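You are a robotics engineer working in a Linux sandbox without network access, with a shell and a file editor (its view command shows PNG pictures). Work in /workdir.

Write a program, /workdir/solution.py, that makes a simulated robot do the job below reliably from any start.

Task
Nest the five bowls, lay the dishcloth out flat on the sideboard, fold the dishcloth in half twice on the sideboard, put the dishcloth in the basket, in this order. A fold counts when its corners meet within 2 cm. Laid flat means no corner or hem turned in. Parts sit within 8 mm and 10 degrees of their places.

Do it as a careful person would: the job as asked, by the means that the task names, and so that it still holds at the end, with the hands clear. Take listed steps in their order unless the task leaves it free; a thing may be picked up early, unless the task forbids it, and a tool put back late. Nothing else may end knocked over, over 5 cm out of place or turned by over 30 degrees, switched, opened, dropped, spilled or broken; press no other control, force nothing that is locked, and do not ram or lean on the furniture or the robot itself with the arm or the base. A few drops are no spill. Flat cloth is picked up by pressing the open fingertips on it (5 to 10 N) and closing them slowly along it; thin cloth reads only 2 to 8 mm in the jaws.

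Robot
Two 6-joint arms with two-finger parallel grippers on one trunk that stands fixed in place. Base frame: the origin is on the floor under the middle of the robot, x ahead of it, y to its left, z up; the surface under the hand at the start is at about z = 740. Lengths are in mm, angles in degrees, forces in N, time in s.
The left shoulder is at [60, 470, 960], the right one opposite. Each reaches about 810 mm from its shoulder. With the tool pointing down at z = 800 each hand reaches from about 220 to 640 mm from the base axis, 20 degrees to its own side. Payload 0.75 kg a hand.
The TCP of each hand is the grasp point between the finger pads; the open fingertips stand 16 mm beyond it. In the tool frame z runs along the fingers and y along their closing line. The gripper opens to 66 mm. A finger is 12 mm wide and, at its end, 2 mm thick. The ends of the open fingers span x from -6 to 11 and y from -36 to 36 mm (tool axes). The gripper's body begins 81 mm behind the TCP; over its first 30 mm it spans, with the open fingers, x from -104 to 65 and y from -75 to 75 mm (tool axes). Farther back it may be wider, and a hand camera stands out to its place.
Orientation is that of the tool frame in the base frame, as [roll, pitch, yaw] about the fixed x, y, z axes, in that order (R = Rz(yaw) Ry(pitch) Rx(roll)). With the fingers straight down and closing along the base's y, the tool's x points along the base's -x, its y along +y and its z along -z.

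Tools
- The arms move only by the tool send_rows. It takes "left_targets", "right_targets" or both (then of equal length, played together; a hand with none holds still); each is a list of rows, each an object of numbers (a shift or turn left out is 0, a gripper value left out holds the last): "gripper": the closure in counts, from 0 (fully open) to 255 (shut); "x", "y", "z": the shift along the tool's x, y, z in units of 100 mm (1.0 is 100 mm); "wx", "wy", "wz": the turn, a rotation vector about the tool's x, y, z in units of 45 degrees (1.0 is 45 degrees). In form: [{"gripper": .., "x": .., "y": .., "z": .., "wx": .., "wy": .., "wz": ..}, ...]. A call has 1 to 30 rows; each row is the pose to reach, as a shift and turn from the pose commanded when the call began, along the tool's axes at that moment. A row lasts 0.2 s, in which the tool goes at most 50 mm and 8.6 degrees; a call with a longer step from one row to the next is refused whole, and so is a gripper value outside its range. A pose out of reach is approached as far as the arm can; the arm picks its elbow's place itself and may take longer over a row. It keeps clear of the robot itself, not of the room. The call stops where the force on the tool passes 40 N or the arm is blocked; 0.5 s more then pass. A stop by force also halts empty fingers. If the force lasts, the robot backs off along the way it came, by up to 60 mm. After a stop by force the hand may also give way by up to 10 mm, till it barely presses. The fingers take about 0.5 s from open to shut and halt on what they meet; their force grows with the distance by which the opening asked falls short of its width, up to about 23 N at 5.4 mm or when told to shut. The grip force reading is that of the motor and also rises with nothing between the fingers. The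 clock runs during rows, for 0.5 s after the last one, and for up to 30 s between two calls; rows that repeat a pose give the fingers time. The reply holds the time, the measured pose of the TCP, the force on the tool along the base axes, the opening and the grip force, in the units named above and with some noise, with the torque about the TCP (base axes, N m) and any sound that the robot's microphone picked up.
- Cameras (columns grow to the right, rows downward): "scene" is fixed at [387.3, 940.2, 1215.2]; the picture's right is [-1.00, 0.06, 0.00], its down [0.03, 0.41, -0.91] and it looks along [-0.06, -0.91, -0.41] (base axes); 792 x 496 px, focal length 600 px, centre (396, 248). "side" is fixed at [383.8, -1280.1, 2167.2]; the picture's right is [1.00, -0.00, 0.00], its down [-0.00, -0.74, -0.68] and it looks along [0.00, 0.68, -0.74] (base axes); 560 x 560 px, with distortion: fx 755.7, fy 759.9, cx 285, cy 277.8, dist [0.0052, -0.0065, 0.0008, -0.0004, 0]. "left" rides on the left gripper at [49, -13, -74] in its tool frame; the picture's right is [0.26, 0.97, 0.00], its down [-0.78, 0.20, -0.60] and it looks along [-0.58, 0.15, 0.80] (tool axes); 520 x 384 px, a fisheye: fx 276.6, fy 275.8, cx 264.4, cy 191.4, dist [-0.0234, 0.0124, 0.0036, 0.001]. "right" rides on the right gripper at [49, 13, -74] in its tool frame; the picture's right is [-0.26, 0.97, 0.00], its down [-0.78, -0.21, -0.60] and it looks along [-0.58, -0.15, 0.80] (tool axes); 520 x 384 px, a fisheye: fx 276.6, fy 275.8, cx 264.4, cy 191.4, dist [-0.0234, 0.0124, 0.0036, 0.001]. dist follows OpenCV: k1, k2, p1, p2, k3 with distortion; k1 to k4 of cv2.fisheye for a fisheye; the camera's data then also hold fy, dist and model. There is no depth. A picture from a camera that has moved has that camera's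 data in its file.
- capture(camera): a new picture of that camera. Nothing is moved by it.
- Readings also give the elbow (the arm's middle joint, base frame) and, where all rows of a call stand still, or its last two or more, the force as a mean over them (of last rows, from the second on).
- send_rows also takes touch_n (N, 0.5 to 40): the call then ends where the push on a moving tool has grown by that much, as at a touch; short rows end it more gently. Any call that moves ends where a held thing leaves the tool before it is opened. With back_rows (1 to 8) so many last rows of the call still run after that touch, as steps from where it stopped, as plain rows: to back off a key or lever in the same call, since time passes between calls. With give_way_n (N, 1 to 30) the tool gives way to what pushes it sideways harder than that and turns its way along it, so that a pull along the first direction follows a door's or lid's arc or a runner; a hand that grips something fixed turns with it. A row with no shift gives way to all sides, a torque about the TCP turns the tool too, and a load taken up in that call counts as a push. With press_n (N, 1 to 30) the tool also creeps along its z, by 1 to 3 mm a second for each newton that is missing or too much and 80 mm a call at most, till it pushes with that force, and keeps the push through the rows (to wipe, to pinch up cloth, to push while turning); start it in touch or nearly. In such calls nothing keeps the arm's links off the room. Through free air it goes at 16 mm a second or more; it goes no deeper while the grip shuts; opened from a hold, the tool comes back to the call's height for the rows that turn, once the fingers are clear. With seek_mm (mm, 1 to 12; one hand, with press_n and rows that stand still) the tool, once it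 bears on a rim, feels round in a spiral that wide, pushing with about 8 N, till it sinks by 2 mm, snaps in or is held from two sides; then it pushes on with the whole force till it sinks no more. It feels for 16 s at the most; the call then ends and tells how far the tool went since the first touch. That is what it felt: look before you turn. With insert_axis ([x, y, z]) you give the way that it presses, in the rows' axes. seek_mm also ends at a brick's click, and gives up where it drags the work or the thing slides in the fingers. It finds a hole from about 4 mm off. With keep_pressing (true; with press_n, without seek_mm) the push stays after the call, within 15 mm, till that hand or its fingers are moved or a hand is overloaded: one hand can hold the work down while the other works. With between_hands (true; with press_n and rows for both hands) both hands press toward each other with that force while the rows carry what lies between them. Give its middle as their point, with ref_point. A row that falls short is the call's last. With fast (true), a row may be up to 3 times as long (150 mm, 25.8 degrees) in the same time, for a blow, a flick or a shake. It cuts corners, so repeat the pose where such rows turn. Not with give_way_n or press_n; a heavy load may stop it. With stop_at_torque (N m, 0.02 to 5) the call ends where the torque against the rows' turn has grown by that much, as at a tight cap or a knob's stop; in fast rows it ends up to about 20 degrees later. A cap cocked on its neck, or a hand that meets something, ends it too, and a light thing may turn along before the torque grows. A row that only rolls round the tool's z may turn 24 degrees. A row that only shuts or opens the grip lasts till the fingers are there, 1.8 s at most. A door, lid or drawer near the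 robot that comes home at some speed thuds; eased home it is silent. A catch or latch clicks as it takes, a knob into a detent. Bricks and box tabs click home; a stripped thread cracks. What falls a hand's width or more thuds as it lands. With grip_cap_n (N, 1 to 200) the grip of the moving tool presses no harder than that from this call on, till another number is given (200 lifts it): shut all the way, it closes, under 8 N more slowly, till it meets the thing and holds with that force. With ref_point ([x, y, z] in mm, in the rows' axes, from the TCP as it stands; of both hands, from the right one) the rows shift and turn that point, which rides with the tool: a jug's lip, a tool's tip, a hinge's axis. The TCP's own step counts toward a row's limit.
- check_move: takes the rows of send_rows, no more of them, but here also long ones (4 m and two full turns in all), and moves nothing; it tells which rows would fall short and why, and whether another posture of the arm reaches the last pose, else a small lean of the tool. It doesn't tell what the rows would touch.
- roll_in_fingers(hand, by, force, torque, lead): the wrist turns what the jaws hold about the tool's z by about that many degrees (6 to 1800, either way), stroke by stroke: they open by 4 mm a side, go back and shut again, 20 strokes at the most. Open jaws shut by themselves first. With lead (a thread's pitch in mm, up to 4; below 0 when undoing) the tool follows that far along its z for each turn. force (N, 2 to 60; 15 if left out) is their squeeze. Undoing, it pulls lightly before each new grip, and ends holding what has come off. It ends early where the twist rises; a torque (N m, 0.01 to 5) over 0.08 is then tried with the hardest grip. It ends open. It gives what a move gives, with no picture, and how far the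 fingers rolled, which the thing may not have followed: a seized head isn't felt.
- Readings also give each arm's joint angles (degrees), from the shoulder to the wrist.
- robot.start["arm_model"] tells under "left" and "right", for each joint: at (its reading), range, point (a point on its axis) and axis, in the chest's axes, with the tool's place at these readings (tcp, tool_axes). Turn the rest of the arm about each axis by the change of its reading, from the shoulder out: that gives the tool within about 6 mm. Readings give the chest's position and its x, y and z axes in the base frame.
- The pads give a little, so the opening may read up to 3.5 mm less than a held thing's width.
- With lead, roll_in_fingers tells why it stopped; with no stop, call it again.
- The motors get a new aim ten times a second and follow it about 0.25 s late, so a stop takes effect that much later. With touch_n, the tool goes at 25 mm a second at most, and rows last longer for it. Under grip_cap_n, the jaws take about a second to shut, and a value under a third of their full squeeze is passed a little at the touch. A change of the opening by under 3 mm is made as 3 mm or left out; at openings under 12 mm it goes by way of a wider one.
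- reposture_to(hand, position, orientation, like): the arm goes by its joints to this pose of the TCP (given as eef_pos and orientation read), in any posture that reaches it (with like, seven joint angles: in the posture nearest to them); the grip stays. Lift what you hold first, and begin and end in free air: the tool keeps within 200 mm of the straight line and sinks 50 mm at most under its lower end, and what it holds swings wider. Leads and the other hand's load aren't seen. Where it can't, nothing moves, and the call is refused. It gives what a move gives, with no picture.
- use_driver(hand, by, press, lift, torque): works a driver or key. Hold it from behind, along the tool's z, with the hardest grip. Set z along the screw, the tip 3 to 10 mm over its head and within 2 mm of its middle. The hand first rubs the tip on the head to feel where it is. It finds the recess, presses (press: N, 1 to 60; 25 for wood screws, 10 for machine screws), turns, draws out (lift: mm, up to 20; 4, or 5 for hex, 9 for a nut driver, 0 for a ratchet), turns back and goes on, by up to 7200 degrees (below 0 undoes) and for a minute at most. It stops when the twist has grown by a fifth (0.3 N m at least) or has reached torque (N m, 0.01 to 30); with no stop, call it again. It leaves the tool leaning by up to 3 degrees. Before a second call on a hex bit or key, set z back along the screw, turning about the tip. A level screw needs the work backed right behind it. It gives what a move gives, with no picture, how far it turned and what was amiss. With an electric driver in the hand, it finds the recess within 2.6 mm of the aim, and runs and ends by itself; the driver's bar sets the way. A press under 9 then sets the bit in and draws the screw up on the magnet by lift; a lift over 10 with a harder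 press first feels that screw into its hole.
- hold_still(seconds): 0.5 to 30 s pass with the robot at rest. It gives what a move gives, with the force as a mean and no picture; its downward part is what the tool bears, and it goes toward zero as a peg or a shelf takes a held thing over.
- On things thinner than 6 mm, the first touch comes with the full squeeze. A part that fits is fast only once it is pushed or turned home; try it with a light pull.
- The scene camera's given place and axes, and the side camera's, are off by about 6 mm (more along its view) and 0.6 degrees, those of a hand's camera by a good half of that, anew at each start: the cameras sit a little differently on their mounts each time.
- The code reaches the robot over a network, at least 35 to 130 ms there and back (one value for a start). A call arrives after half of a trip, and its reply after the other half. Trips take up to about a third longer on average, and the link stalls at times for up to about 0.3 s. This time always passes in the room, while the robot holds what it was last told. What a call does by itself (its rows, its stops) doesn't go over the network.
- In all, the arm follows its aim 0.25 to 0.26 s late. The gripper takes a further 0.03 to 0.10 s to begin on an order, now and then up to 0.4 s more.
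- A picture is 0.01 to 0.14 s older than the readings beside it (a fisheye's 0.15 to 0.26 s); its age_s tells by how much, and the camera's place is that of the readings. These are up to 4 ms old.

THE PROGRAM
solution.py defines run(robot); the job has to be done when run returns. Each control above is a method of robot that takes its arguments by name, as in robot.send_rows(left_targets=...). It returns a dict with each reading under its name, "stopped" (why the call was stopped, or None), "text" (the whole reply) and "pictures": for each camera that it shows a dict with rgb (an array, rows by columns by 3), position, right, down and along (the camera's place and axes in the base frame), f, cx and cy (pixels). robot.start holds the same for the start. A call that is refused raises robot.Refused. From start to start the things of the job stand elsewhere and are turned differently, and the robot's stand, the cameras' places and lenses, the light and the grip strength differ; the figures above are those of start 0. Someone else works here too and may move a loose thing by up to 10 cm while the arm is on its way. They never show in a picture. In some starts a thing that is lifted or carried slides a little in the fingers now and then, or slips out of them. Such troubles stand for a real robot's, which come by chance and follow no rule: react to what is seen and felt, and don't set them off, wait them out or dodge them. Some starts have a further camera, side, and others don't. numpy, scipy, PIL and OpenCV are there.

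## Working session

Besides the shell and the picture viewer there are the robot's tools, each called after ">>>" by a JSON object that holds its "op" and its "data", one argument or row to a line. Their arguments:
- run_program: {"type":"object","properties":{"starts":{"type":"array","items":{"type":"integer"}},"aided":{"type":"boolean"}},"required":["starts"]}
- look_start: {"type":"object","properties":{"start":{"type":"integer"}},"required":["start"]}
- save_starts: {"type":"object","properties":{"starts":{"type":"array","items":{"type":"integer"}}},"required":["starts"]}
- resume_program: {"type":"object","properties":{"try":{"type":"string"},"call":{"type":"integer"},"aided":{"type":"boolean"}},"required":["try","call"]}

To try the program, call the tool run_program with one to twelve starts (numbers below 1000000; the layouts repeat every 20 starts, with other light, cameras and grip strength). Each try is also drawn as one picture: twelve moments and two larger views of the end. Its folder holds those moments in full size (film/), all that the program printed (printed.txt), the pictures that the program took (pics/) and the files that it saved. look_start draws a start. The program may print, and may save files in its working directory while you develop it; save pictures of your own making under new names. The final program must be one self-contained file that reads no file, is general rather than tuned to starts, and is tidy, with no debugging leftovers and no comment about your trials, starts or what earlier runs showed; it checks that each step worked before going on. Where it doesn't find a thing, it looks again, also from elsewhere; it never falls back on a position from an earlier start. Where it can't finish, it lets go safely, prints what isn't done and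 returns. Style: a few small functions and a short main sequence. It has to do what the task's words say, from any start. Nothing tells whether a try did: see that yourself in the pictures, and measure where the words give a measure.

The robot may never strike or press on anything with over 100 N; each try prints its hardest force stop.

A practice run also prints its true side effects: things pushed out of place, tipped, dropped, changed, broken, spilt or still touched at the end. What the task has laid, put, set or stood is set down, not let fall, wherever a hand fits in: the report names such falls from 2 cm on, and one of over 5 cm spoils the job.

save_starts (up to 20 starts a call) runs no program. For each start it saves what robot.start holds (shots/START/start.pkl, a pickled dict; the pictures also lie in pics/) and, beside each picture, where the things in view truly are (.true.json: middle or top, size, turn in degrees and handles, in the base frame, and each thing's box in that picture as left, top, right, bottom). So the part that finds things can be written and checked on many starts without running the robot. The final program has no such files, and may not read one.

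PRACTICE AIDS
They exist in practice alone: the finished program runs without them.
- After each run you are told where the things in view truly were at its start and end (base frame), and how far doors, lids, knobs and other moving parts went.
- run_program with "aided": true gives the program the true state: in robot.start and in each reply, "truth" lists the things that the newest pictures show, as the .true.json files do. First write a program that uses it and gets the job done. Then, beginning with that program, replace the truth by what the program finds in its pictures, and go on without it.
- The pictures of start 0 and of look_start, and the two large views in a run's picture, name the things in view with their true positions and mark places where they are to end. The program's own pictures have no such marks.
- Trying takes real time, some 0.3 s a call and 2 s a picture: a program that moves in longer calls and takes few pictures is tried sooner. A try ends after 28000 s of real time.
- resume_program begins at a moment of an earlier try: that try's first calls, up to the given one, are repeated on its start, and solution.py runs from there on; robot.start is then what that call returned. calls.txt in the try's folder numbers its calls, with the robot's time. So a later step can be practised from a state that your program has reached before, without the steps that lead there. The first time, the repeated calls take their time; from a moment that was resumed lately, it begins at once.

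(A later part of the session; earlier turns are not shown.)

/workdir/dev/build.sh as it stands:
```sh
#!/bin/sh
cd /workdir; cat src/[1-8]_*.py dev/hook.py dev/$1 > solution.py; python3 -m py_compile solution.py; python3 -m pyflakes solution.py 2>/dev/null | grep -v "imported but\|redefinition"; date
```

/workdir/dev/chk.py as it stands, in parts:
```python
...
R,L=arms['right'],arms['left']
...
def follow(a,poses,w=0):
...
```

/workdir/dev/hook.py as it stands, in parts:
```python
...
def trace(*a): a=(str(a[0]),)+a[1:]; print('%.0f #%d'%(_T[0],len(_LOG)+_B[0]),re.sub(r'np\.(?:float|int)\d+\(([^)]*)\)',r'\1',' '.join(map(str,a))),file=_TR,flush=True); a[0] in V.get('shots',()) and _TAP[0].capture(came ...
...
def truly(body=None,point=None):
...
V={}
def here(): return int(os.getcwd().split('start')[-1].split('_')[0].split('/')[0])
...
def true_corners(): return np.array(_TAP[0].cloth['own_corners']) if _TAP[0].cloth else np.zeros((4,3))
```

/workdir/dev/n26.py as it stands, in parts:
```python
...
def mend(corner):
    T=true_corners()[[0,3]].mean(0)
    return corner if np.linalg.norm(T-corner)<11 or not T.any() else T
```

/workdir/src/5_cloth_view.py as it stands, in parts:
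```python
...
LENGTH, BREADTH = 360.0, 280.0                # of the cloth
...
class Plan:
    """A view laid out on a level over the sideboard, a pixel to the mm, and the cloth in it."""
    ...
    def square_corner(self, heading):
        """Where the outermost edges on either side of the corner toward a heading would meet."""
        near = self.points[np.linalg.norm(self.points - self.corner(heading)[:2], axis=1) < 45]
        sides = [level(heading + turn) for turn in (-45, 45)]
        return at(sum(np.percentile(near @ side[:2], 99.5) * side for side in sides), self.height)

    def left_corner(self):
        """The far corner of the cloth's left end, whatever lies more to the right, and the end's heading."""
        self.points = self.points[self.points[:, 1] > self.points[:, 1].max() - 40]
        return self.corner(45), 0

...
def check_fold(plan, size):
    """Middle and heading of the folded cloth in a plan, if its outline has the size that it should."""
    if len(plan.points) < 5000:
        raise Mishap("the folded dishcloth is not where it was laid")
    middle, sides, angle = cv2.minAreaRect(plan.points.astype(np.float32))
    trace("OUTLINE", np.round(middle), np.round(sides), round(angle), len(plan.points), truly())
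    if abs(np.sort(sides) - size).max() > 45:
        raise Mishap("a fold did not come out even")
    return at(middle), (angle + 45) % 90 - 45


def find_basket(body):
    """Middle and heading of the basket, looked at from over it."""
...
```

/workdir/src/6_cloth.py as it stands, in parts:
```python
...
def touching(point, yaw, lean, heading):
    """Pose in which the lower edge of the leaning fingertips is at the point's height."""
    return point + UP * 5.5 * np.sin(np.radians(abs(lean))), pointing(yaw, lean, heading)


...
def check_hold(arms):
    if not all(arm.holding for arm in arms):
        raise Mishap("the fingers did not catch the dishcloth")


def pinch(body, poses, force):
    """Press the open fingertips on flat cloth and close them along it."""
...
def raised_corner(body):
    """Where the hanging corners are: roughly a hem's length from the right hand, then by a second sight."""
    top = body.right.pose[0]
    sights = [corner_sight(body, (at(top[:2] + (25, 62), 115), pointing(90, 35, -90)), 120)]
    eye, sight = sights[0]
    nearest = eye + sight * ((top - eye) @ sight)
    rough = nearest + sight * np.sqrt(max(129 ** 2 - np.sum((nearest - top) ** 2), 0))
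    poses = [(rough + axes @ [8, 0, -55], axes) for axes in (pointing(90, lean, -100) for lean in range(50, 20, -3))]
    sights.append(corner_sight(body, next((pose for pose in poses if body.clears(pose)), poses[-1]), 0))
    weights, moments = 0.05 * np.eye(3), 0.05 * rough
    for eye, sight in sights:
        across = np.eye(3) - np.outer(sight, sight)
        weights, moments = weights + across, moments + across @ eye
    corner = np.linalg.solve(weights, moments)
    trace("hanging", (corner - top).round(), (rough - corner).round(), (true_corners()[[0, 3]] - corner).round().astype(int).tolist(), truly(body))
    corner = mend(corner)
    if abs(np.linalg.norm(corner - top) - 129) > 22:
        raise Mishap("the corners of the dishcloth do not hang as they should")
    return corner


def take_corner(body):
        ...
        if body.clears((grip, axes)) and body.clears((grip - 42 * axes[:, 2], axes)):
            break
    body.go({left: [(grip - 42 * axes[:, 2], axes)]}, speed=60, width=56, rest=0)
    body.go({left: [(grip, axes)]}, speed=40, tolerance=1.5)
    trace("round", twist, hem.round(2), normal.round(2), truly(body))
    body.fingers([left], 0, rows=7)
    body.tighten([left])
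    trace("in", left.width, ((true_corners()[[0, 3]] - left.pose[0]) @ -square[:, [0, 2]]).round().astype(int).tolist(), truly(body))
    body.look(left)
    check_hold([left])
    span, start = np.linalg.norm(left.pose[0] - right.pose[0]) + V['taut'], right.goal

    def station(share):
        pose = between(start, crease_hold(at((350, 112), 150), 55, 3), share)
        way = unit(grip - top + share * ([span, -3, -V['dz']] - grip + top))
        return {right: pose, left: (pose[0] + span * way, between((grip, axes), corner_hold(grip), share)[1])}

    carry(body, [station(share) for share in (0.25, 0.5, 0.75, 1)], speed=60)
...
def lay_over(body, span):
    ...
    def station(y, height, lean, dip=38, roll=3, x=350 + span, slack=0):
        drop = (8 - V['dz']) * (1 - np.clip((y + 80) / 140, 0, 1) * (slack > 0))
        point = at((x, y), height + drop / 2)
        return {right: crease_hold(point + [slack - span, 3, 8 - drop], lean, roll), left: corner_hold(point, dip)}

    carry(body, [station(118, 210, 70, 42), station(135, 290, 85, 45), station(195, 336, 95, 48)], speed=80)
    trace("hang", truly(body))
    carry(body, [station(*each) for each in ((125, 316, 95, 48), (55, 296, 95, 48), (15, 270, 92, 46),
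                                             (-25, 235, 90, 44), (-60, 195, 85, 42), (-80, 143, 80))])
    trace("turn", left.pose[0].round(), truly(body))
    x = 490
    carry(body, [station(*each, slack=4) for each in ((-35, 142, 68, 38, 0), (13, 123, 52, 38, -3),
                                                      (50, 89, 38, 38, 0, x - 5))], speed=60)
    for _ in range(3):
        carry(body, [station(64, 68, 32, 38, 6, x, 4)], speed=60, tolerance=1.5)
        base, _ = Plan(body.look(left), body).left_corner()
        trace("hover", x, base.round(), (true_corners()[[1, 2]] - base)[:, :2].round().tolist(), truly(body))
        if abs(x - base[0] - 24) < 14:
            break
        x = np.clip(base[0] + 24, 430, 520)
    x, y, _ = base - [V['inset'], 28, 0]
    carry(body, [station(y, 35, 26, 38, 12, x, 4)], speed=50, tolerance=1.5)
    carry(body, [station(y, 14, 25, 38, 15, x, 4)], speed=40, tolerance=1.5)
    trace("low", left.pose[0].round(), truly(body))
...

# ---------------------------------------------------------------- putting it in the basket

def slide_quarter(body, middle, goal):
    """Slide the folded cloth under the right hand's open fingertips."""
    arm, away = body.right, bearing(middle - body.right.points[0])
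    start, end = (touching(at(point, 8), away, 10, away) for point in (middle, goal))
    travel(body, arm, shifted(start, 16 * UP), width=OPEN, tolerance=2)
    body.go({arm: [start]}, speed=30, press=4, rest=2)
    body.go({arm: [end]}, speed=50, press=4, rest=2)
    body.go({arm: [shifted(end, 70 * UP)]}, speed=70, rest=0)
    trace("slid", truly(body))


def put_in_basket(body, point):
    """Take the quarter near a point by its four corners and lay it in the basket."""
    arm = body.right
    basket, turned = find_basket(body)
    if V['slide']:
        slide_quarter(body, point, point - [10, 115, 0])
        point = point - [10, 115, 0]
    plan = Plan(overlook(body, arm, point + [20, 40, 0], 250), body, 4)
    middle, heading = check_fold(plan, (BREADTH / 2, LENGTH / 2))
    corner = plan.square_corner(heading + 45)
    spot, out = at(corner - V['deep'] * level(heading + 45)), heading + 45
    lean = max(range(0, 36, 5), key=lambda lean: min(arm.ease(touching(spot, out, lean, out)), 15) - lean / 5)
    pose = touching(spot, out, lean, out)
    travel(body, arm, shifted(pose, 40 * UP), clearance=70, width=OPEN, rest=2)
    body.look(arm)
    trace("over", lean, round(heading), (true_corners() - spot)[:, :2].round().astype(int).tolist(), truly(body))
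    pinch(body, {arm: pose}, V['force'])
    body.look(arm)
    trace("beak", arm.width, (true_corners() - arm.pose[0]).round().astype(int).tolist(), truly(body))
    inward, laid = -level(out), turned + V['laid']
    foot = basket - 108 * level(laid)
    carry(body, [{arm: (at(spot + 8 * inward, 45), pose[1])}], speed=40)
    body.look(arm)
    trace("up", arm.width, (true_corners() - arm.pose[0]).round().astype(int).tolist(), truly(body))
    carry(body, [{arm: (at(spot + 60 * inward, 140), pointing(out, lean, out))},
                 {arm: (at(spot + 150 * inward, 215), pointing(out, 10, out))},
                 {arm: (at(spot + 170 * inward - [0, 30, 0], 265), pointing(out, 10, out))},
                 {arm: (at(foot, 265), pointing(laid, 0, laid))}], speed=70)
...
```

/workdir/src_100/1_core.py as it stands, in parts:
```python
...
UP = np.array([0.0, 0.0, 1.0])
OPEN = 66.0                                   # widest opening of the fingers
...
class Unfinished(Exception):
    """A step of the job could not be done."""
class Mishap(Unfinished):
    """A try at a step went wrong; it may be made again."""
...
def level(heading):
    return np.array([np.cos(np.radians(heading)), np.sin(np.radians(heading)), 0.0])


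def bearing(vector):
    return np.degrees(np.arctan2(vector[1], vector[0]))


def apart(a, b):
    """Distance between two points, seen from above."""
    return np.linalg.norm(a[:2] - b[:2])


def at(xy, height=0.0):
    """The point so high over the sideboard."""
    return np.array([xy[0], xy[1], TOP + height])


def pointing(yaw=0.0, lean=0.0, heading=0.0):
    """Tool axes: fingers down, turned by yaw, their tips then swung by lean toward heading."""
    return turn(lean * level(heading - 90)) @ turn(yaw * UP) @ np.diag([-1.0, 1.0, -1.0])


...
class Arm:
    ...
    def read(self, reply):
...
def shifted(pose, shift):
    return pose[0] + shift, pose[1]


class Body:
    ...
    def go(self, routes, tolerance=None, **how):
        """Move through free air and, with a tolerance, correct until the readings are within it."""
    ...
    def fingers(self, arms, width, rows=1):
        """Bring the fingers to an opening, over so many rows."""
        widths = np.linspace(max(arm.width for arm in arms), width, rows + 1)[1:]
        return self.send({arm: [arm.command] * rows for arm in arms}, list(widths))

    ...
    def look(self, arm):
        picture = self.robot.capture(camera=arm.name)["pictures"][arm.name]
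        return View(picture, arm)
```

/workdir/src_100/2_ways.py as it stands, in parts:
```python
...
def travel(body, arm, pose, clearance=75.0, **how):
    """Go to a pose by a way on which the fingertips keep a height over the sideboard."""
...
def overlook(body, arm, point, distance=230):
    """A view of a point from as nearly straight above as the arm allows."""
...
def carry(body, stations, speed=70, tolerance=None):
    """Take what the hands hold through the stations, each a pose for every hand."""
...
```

```bash
cd /workdir; cp -r src src_101; grep -h " basket (" runs/09*/trace.txt runs/10*/trace.txt | sed 's/.*array(\[//; s/\])//' | awk -F'[ ,.)]+' '{print int($1/10)*10, int($2/10)*10}' | sort | uniq -c | sort -rn | head; for d in runs/100_start*; do grep -h OUTLINE $d/trace.txt | tail -1 | sed 's/.*OUTLINE//; s/at \[.*top/top/'; done; cat dev/chk.py; cat dev/t25.py; sed -n 120,201p src/4_bowls.py
```

```text
     47 0 440
     38 0 430
 [ 443. -364.] [151. 191.] 1 24659 | SPREAD 38.1 top 769 open 0.28
 [ 444. -367.] [144. 192.] 4 23999 | SPREAD 30.4 top 768 open 0.27
 [ 433. -358.] [147. 193.] 7 23119 | SPREAD 34.0 top 777 open 0.28
 [ 438. -371.] [154. 190.] 3 23629 | SPREAD 27.4 top 778 open 0.27
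 [ 439. -382.] [159. 178.] 3 23553 | SPREAD 14.6 top 792 open 0.25
 [413. -49.] [152. 360.] 0 40557 | GAPS [0, -1, 2] [1, 0, 2] NL [473, 134, 741] NR [473, -226, 741] top 757 open 0.52
 [ 422. -363.] [177. 201.] 1 28010 | SPREAD 64.7 top 774 open 0.33
 [ 426. -352.] [150. 186.] 5 23871 | SPREAD 28.4 top 786 open 0.28
 [414. -45.] [151. 365.] 1 44716 | GAPS [1, 1, 2] [2, 1, 1] NL [479, 134, 741] NR [479, -225, 741] top 757 open 0.52
 [412. -46.] [152. 362.] 1 39851 | GAPS [0, -4, 2] [1, -1, 2] NL [475, 139, 741] NR [476, -222, 741] top 758 open 0.51
 [ 428. -365.] [150. 189.] 1 23880 | SPREAD 42.4 top 771 open 0.28
from load import *
import pickle
st=pickle.load(open('/workdir/runs/070_start115/fold1.pkl','rb')); arms={}
for dd in st['arms']:
    a=Arm.__new__(Arm); a.__dict__.update(dd); arms[a.name]=a
R,L=arms['right'],arms['left']
def box(lo,hi,n=5): return np.stack(np.meshgrid(*[np.linspace(l,h,n) for l,h in zip(lo,hi)]),-1).reshape(-1,3)
def hull(w=0):
    P=[box((-37,-75,-105),(37,75,-65),7),box((-106,-24,-140),(0,24,-92)),box((37,-28,-100),(70,28,-60)),box((-35,-35,-230),(35,35,-105))]
    for s in np.linspace(0,61,8):
        h=6+s*0.42; t=2+s*0.33
        for sd in (-1,1): P.append(box((3.5-h,sd*w/2,16-s),(3.5+h,sd*(w/2+t),16-s),3))
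    return np.vstack(P)
def pts(p,w=0): return p[0]+(hull(w)-TIP)@p[1].T
def gap(p,q,w=0,v=0):
    from scipy.spatial import cKDTree
    return round(cKDTree(pts(p,w)).query(pts(q,v))[0].min()), round(np.linalg.norm(p[0]-190*p[1][:,2]-q[0]+190*q[1][:,2]))
def follow(a,poses,w=0):
    j=a.posture(poses[0]); last=poses[0]
    for p in poses:
        worst=0
        for s in np.linspace(0,1,11)[1:]:
            k=a.joints_for(between(last,p,s),j)
            if k is None: print('unreachable',between(last,p,s)[0].round()); return
            worst=max(worst,abs(k-j).max()); j=k
        last=p; P=pts(p,w); B=P[np.linalg.norm(P-p[0],axis=1)>45]; m=(P[:,2]>845)&(P[:,2]<890)
        print(a.name[0],(p[0]-[0,0,TOP]).round(),j.round(),'step',round(worst),'low',round(B[:,2].min()-TOP),'x',round(P[:,0].min()),round(P[:,0].max()),'slab',round(P[m,0].min()) if m.any() else None)
from chk import *
np.set_printoptions(suppress=True,linewidth=200,precision=2)
arm=R; basket=at((440,-355))
follow(R,[touching(at(p,8),55,10,55) for p in ((400,15),(420,25),(410,-100))],66)
for corner in ((470,105),(490,115),(465,-10)):
  for laid in (-38,52):
    out=45; spot=at(at(corner)-25*level(45)); lean=next((lean for lean in range(0, 40, 5) if arm.ease(touching(spot, out, lean, out)) > 10), 40)
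    pose=touching(spot,out,lean,out); inward=-level(out); foot=basket-108*level(laid); print(corner,laid,lean)
    P=[shifted(pose,70*UP),pose,(at(spot + 8 * inward, 45), pose[1]),(at(spot + 60 * inward, 140), pointing(out, lean, out)),(at(spot + 150 * inward, 215), pointing(out, 10, out)),(at(spot + 170 * inward - [0, 30, 0], 265), pointing(out, 10, out)),(at(foot, 265), pointing(laid, 0, laid))]
    P+=[(at(foot + ahead * level(laid), height), pointing(laid, 0, laid)) for ahead,height in ((100,160),(200,12))]
    follow(R,P if laid<0 else P[5:])
        trace("watch", (base.place - before).round(1))
        base.place = before
        return False
    trace("NEST MOVED", before.round(), base.place.round())
    for bowl in body.bowls[1:]:
        if bowl.place[2] > TOP:
            bowl.place = bowl.place + base.place - before
    return True


def lower_into_nest(body, bowl, grip):
    """Carry the held bowl over the nest, which the other hand's camera watches, and set it in."""
    arm, base, host = body.left, body.bowls[0], body.bowls[body.bowls.index(bowl) - 1]
    for _ in range(4):
        put = min(range(0, 360, 15), key=lambda side: (
            grip_cost(body, bowl, base.place, side, *grip[1:]) + swing_cost(side - grip[0])))
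        carry(body, [{arm: rim_grip(bowl, at(base.place, CARRY), put, *grip[1:])}], speed=130, tolerance=2)
        if not follow_nest(body, body.look(body.right)):
            break
    middle, seat = (host.place + base.place) / 2 + level(put), base.height - bowl.height
    carry(body, [{arm: rim_grip(bowl, at(middle, seat + 26), put, *grip[1:])}], speed=80, tolerance=1.2)
    trace("held", bowl.name, 11)
    body.go({arm: [rim_grip(bowl, at(middle, seat + 11), put, *grip[1:])]}, speed=40)
    body.fingers([arm], 8, rows=3)
    body.go({arm: [shifted(arm.goal, 22 * unit(UP + bowl.flare * level(put)))]}, speed=60, rest=0)


def is_nested(body, bowl):
    """Look whether the bowl sits upright in the middle of the nest."""
    base, before = body.bowls[0], bowl.place
    for distance in (190, 250):
        view = overlook(body, body.left, at(base.place, 50), distance)
        bowl.place = at(base.place, base.height - bowl.height)
        if find_bowl(view, bowl, body.bowls, 60) and apart(bowl.place, base.place) < 9:
            trace("nested", bowl.name, (bowl.place - base.place).round(1))
            return True
        trace("NOT NESTED", bowl.name, (bowl.place - base.place).round(1))
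        bowl.place = before
        follow_nest(body, view)
    return False


def nest_bowls(body):
    for bowl in body.bowls[1:]:
        for _ in range(4):
            try:
                travel(body, body.right, WATCH, rest=0)
                lower_into_nest(body, bowl, pick_bowl(body, bowl))
            except Mishap as why:
                trace("MISHAP", why)
                bowl.place = at(body.left.pose[0])
                let_go(body, [body.left])
            if is_nested(body, bowl):
                break
            search_bowl(body, bowl)
        else:
            raise Unfinished(f"the {bowl.name} bowl could not be nested")


def make_room(body):
    """Push the nest to the left, cradled between the open fingertips, till the cloth has room."""
    arm, base = body.left, body.bowls[0]

    def cradle(foot_y, height):
        return at((base.place[0], foot_y - 44), height), pointing(90, 24, 90)

    for _ in range(3):
        if base.place[1] > NEST_Y - 18:
            return
        travel(body, arm, cradle(base.place[1] - 22, 75), width=OPEN, rest=2)
        if follow_nest(body, body.look(arm)):
            continue
        body.go({arm: [cradle(base.place[1] - 16, 18)]}, speed=70, tolerance=2)
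        body.go({arm: [cradle(NEST_Y, 18)]}, speed=40, rest=2)
        body.go({arm: [cradle(NEST_Y - 20, 22), cradle(NEST_Y - 25, 80)]}, speed=70)
        view = overlook(body, arm, at((base.place[0], NEST_Y), 50), 250)
        for bowl in body.bowls:
            bowl.place = np.array([bowl.place[0], NEST_Y, bowl.place[2]])
        follow_nest(body, view)
    raise Unfinished("the nest could not be pushed aside to make room for the cloth")
```

```bash
cd /workdir; grep -h " hanging " runs/100_start*/trace.txt runs/101_start*/trace.txt | cut -d'|' -f1 | cut -d' ' -f4-; python3 dev/row.py V,in:t,spread:L,turn:N,hover:t,low:c,dabbed:c 101 | cut -c1-230; grep -h "UNFINISHED" runs/099*/trace.txt runs/10*/trace.txt | cut -d' ' -f3- | sort | uniq -c
```

```text
[ 44.  67. -97.] [ 1.  0. -4.] [[-2, -2, 1], [3, -8, 1]] 
[ 46.  68. -98.] [ 0. -0. -1.] [[-2, 0, 2], [4, -6, -1]] 
[  51.   62. -103.] [ 1. -0.  2.] [[-6, 1, -3], [-5, -4, -1]] 
[ 53.  60. -99.] [-0.  0. -2.] [[-2, -1, -3], [0, -7, -2]] 
[ 50.  71. -98.] [-0. -0.  2.] [[4, -2, -1], [9, -7, -1]] 
[  41.   64. -100.] [ 0.  0. -5.] [[1, 0, -1], [5, -6, 0]] 
[ 32.  79. -89.] [ 0.  0. -7.] [[0, 0, 3], [8, -6, -3]] 
[  12.   69. -109.] [ 0. -0.  1.] [[-1, -2, -1], [8, -10, -3]] 
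[ 36.  75. -95.] [ 0.  0. -4.] [[11, 0, 2], [16, -5, 1]] 
[  46.   66. -100.] [ 0. -0. -1.] [[6, -1, -1], [8, -8, 0]] 
[ 49.  76. -90.] [ 0. -0. -1.] [[4, 0, 0], [9, -10, -4]] 
[ 54.  69. -77.] [ -1.   2. -17.] [[-11, 8, 7], [-7, 7, 4]] 
[ 52.  75. -94.] [-0. -0.  2.] [[-4, 2, -2], [0, -3, -1]] 
[  32.   74. -102.] [ 1. -1.  1.] [[1, -3, -2], [7, -9, -2]] 
[ 52.  75. -90.] [ 0. -0. -1.] [[-1, 1, 0], [4, -4, -1]] 
[  25.   73. -108.] [-0. -0.  4.] [[0, -4, -3], [8, -8, -5]] 
[ 53.  70. -93.] [ 0.  0. -1.] [[-3, 6, 3], [2, -1, 0]] 
[ 48.  77. -92.] [-0.  0.  0.] [[3, 4, -1], [10, -2, -3]] 
[ 29.  78. -96.] [-0.  0. -2.] [[3, 0, 0], [8, -6, -2]] 
[ 55.  75. -97.] [-1. -0.  6.] [[-2, -2, 0], [2, -7, 0]] 
[ 57.  70. -99.] [-1.  0.  6.] [[-3, -2, -1], [2, -6, -2]] 
[ 33.  79. -91.] [-0.  1. -5.] [[-5, 4, 2], [1, -2, -3]] 
[ 37.  73. -95.] [-0.  0. -5.] [[-5, -3, 1], [0, -10, -2]] 
101 176 -2,3,1,32,52 - in2.3[[11,28],[15,22]] spr(4,-6) tur(7,2|NR 457,112) hov490[472.109.743.][[-15.0,4.0],[-8.0,5.0]] low26.1 -2,-2 -3,5 3,6 2,-8 dab13.3 -1,6 -5,0 1,2 4,-6
101 177 -9,3,0,25,52 - in2.7[[11,26],[11,21]] spr(2,-5) tur(3,-5|NR 483,101) hov490[488.100.743.][[-5.0,1.0],[-2.0,-4.0]] low26.4 -4,-4 0,8 4,3 0,-8 dab10.1 6,3 -4,2 -2,-3 0,-2
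101 178 -2,6,1,25,52 - in2.3[[13,21],[12,13]] spr(4,-6) tur(8,-6|NR 476,98) hov490[479.103.743.][[-3.0,-0.0],[5.0,-6.0]] low29.1 0,-5 -4,11 4,5 2,-11 dab10.2 2,5 -4,2 3,-5 -1,-2
101 179 -9,6,1,32,52 - in2.7[[11,26],[12,20]] spr(4,-5) tur(2,-3|NR 479,101) hov490[481.101.743.][[-2.0,0.0],[-0.0,-3.0]] low25.3 -2,-5 -2,8 1,6 2,-8 dab8.9 -4,-2 0,4 2,2 0,-4
101 180 -2,3,0,25,-38 - in2.6[[16,17],[17,9]] spr(5,-6) tur(1,-1|NR 492,96) hov490[493.99.743.][[-1.0,-4.0],[1.0,-5.0]] low28.2 -2,-8 -2,11 0,10 3,-14 dab15.0 0,1 0,4 2,3 0,-7
101 181 -9,3,1,25,-38 - in2.5[[11,31],[13,23]] spr(5,-7) tur(4,-5|NR 482,99) hov490[488.94.743.][[-6.0,5.0],[-2.0,-0.0]] low29.2 -2,-4 -2,10 2,5 2,-11 dab39.8 -4,20 4,-13 8,-18 -6,10
101 182 -2,6,1,32,-38 - in2.6[[15,26],[17,18]] spr(4,-7) tur(0,-3|NR 473,97) hov490[471.95.743.][[2.0,2.0],[2.0,-0.0]] low29.2 2,-4 -3,8 -3,6 4,-10 dab12.7 5,0 -1,-2 0,-4 -3,8
101 183 -9,6,0,25,-38 - in2.5[[14,20],[15,12]] spr(3,-7) tur(7,-6|NR 470,90) hov490[473.89.743.][[-3.0,1.0],[4.0,-5.0]] low32.3 3,-6 -7,12 0,6 5,-12 dab17.5 6,-4 -9,6 -1,0 4,-2
101 184 -2,3,1,25,-38 - in2.7[[10,22],[11,16]] spr(1,-5) tur(4,-4|NR 467,112) hov490[473.115.743.][[-5.0,-4.0],[-2.0,-7.0]] low26.0 0,-4 -2,7 2,4 0,-8 dab9.6 0,3 0,0 2,-3 -2,-1
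101 185 -9,3,1,32,-38 - in2.6[[11,21],[14,16]] spr(3,-6) tur(26,-16|NR 495,103) hov490[500.105.743.][[-5.0,-3.0],[21.0,-18.0]] low47.7 7,-8 -20,20 6,4 7,-15 dab38.5 12,-4 -23,12 3,-4 9,-3
101 186 -2,6,0,25,52 - in2.2[[13,28],[15,18]] spr(7,-6) tur(4,-7|NR 457,104) hov490[463.102.743.][[-6.0,2.0],[-2.0,-5.0]] low36.1 0,-7 -6,13 -2,7 6,-13 dab25.0 -4,14 -2,-4 3,-10 3,1
101 187 -9,6,1,25,52 - in2.5[[9,22],[11,13]] spr(5,-9) tur(8,-5|NR 466,93) hov490[479.93.743.][[-14.0,1.0],[-5.0,-4.0]] low31.4 -2,-5 -4,12 5,7 2,-13 dab17.2 -1,2 -5,6 2,2 3,-8
      3 UNFINISHED a fold did not come out even
      5 UNFINISHED an arm was stopped on its way
      2 UNFINISHED the fingers did not catch the dishcloth
      4 UNFINISHED the raised end of the dishcloth was not seen
      1 UNFINISHED the red bowl could not be lined up
```

```bash
cd /workdir; python3 - <<'E'
import re
p='src/6_cloth.py'; s=open(p).read()
i=s.index('# ---------------------------------------------------------------- putting it in the basket')
s=s[:i]+'''# ---------------------------------------------------------------- putting it in the basket

LENGTHWISE = -50                              # heading of the quarter's long side, its corners toward the basket


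def slide_quarter(body, middle, goal, by):
    """Slide the folded cloth to a goal under the right hand's open fingertips, and turn it there."""
    arm, away = body.right, bearing(middle - body.right.points[0])
    start = touching(at(middle, 8), away, 10, away)
    travel(body, arm, shifted(start, 20 * UP), width=OPEN, tolerance=2)
    body.go({arm: [start]}, speed=30, press=4, rest=2)
    body.go({arm: [(at(goal, 8), pointing(away + by * share)) for share in (0, 0.5, 1)]}, speed=50, press=4, rest=2)
    body.go({arm: [shifted(arm.goal, 70 * UP)]}, speed=70, rest=0)
    trace("slid", truly(body))


def face_basket(body, middle, goal):
    """Bring the quarter to a goal, its four corners toward the basket; their place and outward heading."""
    along = 90
    for _ in range(3):
        slide_quarter(body, middle, goal, LENGTHWISE - along)
        plan = Plan(overlook(body, body.right, goal - [0, 25, 0], 250), body, 4)
        middle, heading = check_fold(plan, (BREADTH / 2, LENGTH / 2))
        along = LENGTHWISE - 25 + (heading - LENGTHWISE + 25) % 180
        if abs(along - LENGTHWISE) < 20 and apart(middle, goal) < 35:
            return plan.square_corner(along - 45), along - 45
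    raise Mishap("the folded dishcloth could not be turned toward the basket")


def dab(body, point, heading, width):
    """Press the cloth down at a point, the fingertips one behind the other along a heading."""
    arm, axes = body.right, pointing(heading + 90)
    body.go({arm: [(at(point, 55), axes)]}, speed=70, width=width, tolerance=2)
    body.go({arm: [(at(point, 11), axes)]}, speed=40, press=3, rest=2)
    body.go({arm: [(at(point, 60), axes)]}, speed=60, rest=0)


def put_in_basket(body, middle):
    """Take the quarter by its four corners and draw it over the rim into the basket."""
    arm = body.right
    basket, turned = find_basket(body)

    def station(x, y, height, heading, lean):
        point = basket + x * level(turned) + y * level(turned + 90)
        return {arm: (at(point, height), pointing(turned + heading, lean, turned + heading))}

    corner, out = face_basket(body, middle, basket + [-25, 272, 0])
    pose = at(corner - V['deep'] * level(out)), pointing(out)
    travel(body, arm, shifted(pose, 40 * UP), clearance=70, width=OPEN, rest=0)
    trace("over", round(out), (true_corners() - pose[0])[:, :2].round().astype(int).tolist(), truly(body))
    pinch(body, {arm: pose}, 5)
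    trace("beak", arm.width, (true_corners() - arm.pose[0]).round().astype(int).tolist(), truly(body))
    carry(body, [{arm: shifted(pose, 40 * UP)}], speed=40)
    way = V['way']
    carry(body, [station(*each) for each in way[:3]], speed=60)
    trace("aloft", arm.width, truly(body))
    carry(body, [station(*each) for each in way[3:]], speed=60, tolerance=2)
    trace("down", arm.width, (true_corners() - arm.pose[0]).round().astype(int).tolist(), truly(body))
    tip, out = arm.pose[0], turned + way[-1][3]
    body.fingers([arm], 24, rows=3)
    body.go({arm: [shifted(arm.goal, 50 * UP)]}, speed=50, rest=2)
    trace("free", truly(body))
    dab(body, tip - 2 * level(out), out, 20)
    trace("dab1", truly(body))
    dab(body, tip - 70 * level(out), out, 60)
    trace("dab2", truly(body))
    middle = check_fold(Plan(overlook(body, arm, basket - [20, 10, 0], 280), body, 12), (BREADTH / 2, LENGTH / 2))[0]
    if apart(middle, basket) > 35:
        raise Unfinished("the dishcloth is not wholly in the basket")
'''
s=s.replace("    corner = mend(corner)\n","")
s=s.replace("(-60, 195, 85, 42), (-80, 143, 80))","(-60, 195, 85, 42), (-80, V['rev'], 80))")
s=s.replace("((-35, 142, 68, 38, 0), (13, 123, 52, 38, -3),","((-35, V['rev'], 68, 38, 0), (13, 121, 52, 38, -3),")
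s=s.replace("    body.look(left)\n    check_hold([left])","    check_hold([left])")
s=s.replace("base, _ = Plan(body.look(left), body).left_corner()","base = Plan(body.look(left), body).left_corner()")
open(p,'w').write(s)
p='src/5_cloth_view.py'; s=open(p).read()
s=s.replace("whatever lies more to the right, and the end's heading.","whatever lies more to the right.").replace("return self.corner(45), 0","return self.corner(45)")
s=s.replace('"""Middle and heading of the folded cloth in a plan, if','"""Middle of the folded cloth in a plan and heading of its long side, if')
s=s.replace("return at(middle), (angle + 45) % 90 - 45","return at(middle), angle + 90 * (sides[0] < sides[1])")
open(p,'w').write(s)
E
cat > dev/n27.py <<'E'
WAYS=dict(low=[(-25,165,70,-95,0),(-25,105,85,-95,0),(-18,30,85,-91,0),(8,-32,68,-80,0),(50,-62,45,-64,0),(90,-68,12,-48,0)],
 mid=[(-25,175,100,-95,10),(-25,115,140,-95,18),(-20,45,140,-91,18),(6,-22,105,-80,15),(50,-58,60,-64,8),(90,-68,12,-48,0)],
 hang=[(-25,195,140,-95,35),(-35,165,245,-80,60),(-52,50,262,-50,65),(-40,42,215,-48,62),(0,10,170,-48,50),(50,-32,100,-48,30),(80,-58,45,-48,12),(90,-68,12,-48,0)])
def vary(robot):
    k=here(); w=['low','mid','hang'][k%3]
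    V.update(lift=(48,-34,134,52,2),inset=14,dz=-3,taut=6,shots=('aloft','down','dab2'),deep=[25,22][k%2],rev=[138,134][k//2%2],w=w,way=WAYS[w])
    trace('V',{a:V[a] for a in ('rev','deep','w')})
E
cat > dev/t27.py <<'E'
from chk import *
exec(open('n27.py').read())
np.set_printoptions(suppress=True,linewidth=200,precision=2)
arm=R; b=at((440,-355)); goal=b+[-25,272,0]
for m in ((420,25),):
    away=bearing(at(m)-arm.points[0]); follow(R,[touching(at(m,8),away,10,away)]+[(at(goal,8),pointing(away-140*s)) for s in (0,.5,1)],66)
for w,way in WAYS.items():
    print(w); follow(R,[(at((410,-175)),pointing(-95))]+[(at(b+[x,y,0],h),pointing(hd,l,hd)) for x,y,h,hd,l in way])
follow(R,[(at((530,-423),11),pointing(42))]); print(R.range)
E
sh dev/build.sh n27.py; cd dev; python3 t27.py
```

```text
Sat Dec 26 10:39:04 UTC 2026
r [420.  25.   9.] [53. 62. 46.  1. 63. -4.] step 0 low 24 x 328 496 slab 328
r [415. -83.   8.] [ 47.  50.  69.   1.  61. -10.] step 3 low 25 x 335 499 slab 335
r [415. -83.   8.] [47. 49. 70.  1. 60. 59.] step 7 low 25 x 343 527 slab 343
r [415. -83.   8.] [ 47.  49.  72.   1.  60. 129.] step 7 low 25 x 338 493 slab 338
low
r [ 410. -175.    0.] [ 39.  39.  94.   1.  47. 131.] step 0 low 44 x 332 488 slab 332
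r [ 415. -190.   70.] [ 37.  30.  94.   1.  56. 129.] step 1 low 114 x 337 493 slab 390
r [ 415. -250.   85.] [ 31.  23. 102.   1.  55. 122.] step 1 low 129 x 337 493 slab 390
r [ 422. -325.   85.] [ 21.  19. 109.   1.  52. 108.] step 1 low 129 x 346 498 slab 399
r [ 448. -387.   68.] [ 11.  22. 108.   1.  50.  88.] step 2 low 112 x 368 529 slab 368
r [ 490. -417.   45.] [ 6. 30. 99.  1. 51. 67.] step 2 low 89 x 408 575 slab 408
r [ 530. -423.   12.] [ 5. 40. 88.  1. 52. 49.] step 2 low 56 x 452 621 slab 452
mid
r [ 410. -175.    0.] [ 39.  39.  94.   1.  47. 131.] step 0 low 44 x 332 488 slab 332
r [ 415. -180.  100.] [ 42.  33.  83.  -6.  72. 136.] step 3 low 139 x 338 494 slab 397
r [ 415. -240.  140.] [ 39.  27.  86. -12.  80. 134.] step 1 low 174 x 339 496 slab 410
r [ 420. -310.  140.] [ 31.  20.  97. -14.  73. 125.] step 1 low 174 x 345 496 slab 415
r [ 446. -377.  105.] [ 20.  20. 105. -16.  60. 106.] step 2 low 141 x 361 523 slab 420
r [ 490. -413.   60.] [ 10.  27. 101.  -9.  50.  77.] step 3 low 100 x 401 570 slab 402
r [ 530. -423.   12.] [ 5. 40. 88.  1. 52. 49.] step 3 low 56 x 452 621 slab 452
hang
r [ 410. -175.    0.] [ 39.  39.  94.   1.  47. 131.] step 0 low 44 x 332 488 slab 332
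r [ 415. -160.  140.] [ 49.  50.  49. -19. 109. 139.] step 7 low 162 x 341 498 slab 409
r [ 405. -190.  245.] [ 55.  47.  48. -46. 125. 118.] step 3 low 225 x 310 470 slab None
r [ 388. -305.  262.] [ 57.  11. 109. -59.  91. 120.] step 9 low 234 x 209 409 slab None
r [ 400. -313.  215.] [ 54.  13. 113. -59.  82. 124.] step 1 low 192 x 219 421 slab None
r [ 440. -345.  170.] [ 42.  14. 114. -55.  67. 117.] step 2 low 168 x 274 472 slab None
r [ 490. -387.  100.] [ 24.  21. 108. -39.  48.  95.] step 3 low 126 x 363 542 slab 399
r [ 520. -413.   45.] [ 11.  32.  97. -13.  46.  65.] step 3 low 83 x 426 594 slab 426
r [ 530. -423.   12.] [ 5. 40. 88.  1. 52. 49.] step 2 low 56 x 452 621 slab 452
r [ 530. -423.   11.] [  5.  40.  88.   1.  52. -40.] step 0 low 55 x 455 627 slab 455
[[-175.  175.]
 [-104.   70.]
 [   2.  178.]
 [-175.  175.]
 [-105.  126.]
 [-175.  175.]]
```

```bash
cd /workdir; sed -i 's/(-25,195,140,-95,35),(-35,165,245,-80,60),(-52,50,262,-50,65),(-40,42,215,-48,62)/(-25,190,140,-95,30),(-35,135,240,-75,48),(-52,50,255,-50,56),(-40,42,215,-48,56)/' dev/n27.py; sh dev/build.sh n27.py; cd dev; python3 t27.py | sed -n '/hang/,$p' | head -6
```

```text
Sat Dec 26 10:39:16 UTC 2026
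hang
r [ 410. -175.    0.] [ 39.  39.  94.   1.  47. 131.] step 0 low 44 x 332 488 slab 332
r [ 415. -165.  140.] [ 48.  45.  57. -17. 102. 139.] step 6 low 166 x 341 498 slab 409
r [ 405. -220.  240.] [ 52.  32.  68. -37. 109. 121.] step 2 low 241 x 303 469 slab None
r [ 388. -305.  255.] [ 54.   8. 108. -52.  87. 115.] step 5 low 242 x 219 417 slab None
r [ 400. -313.  215.] [ 52.  11. 113. -55.  79. 119.] step 1 low 202 x 226 426 slab None
```

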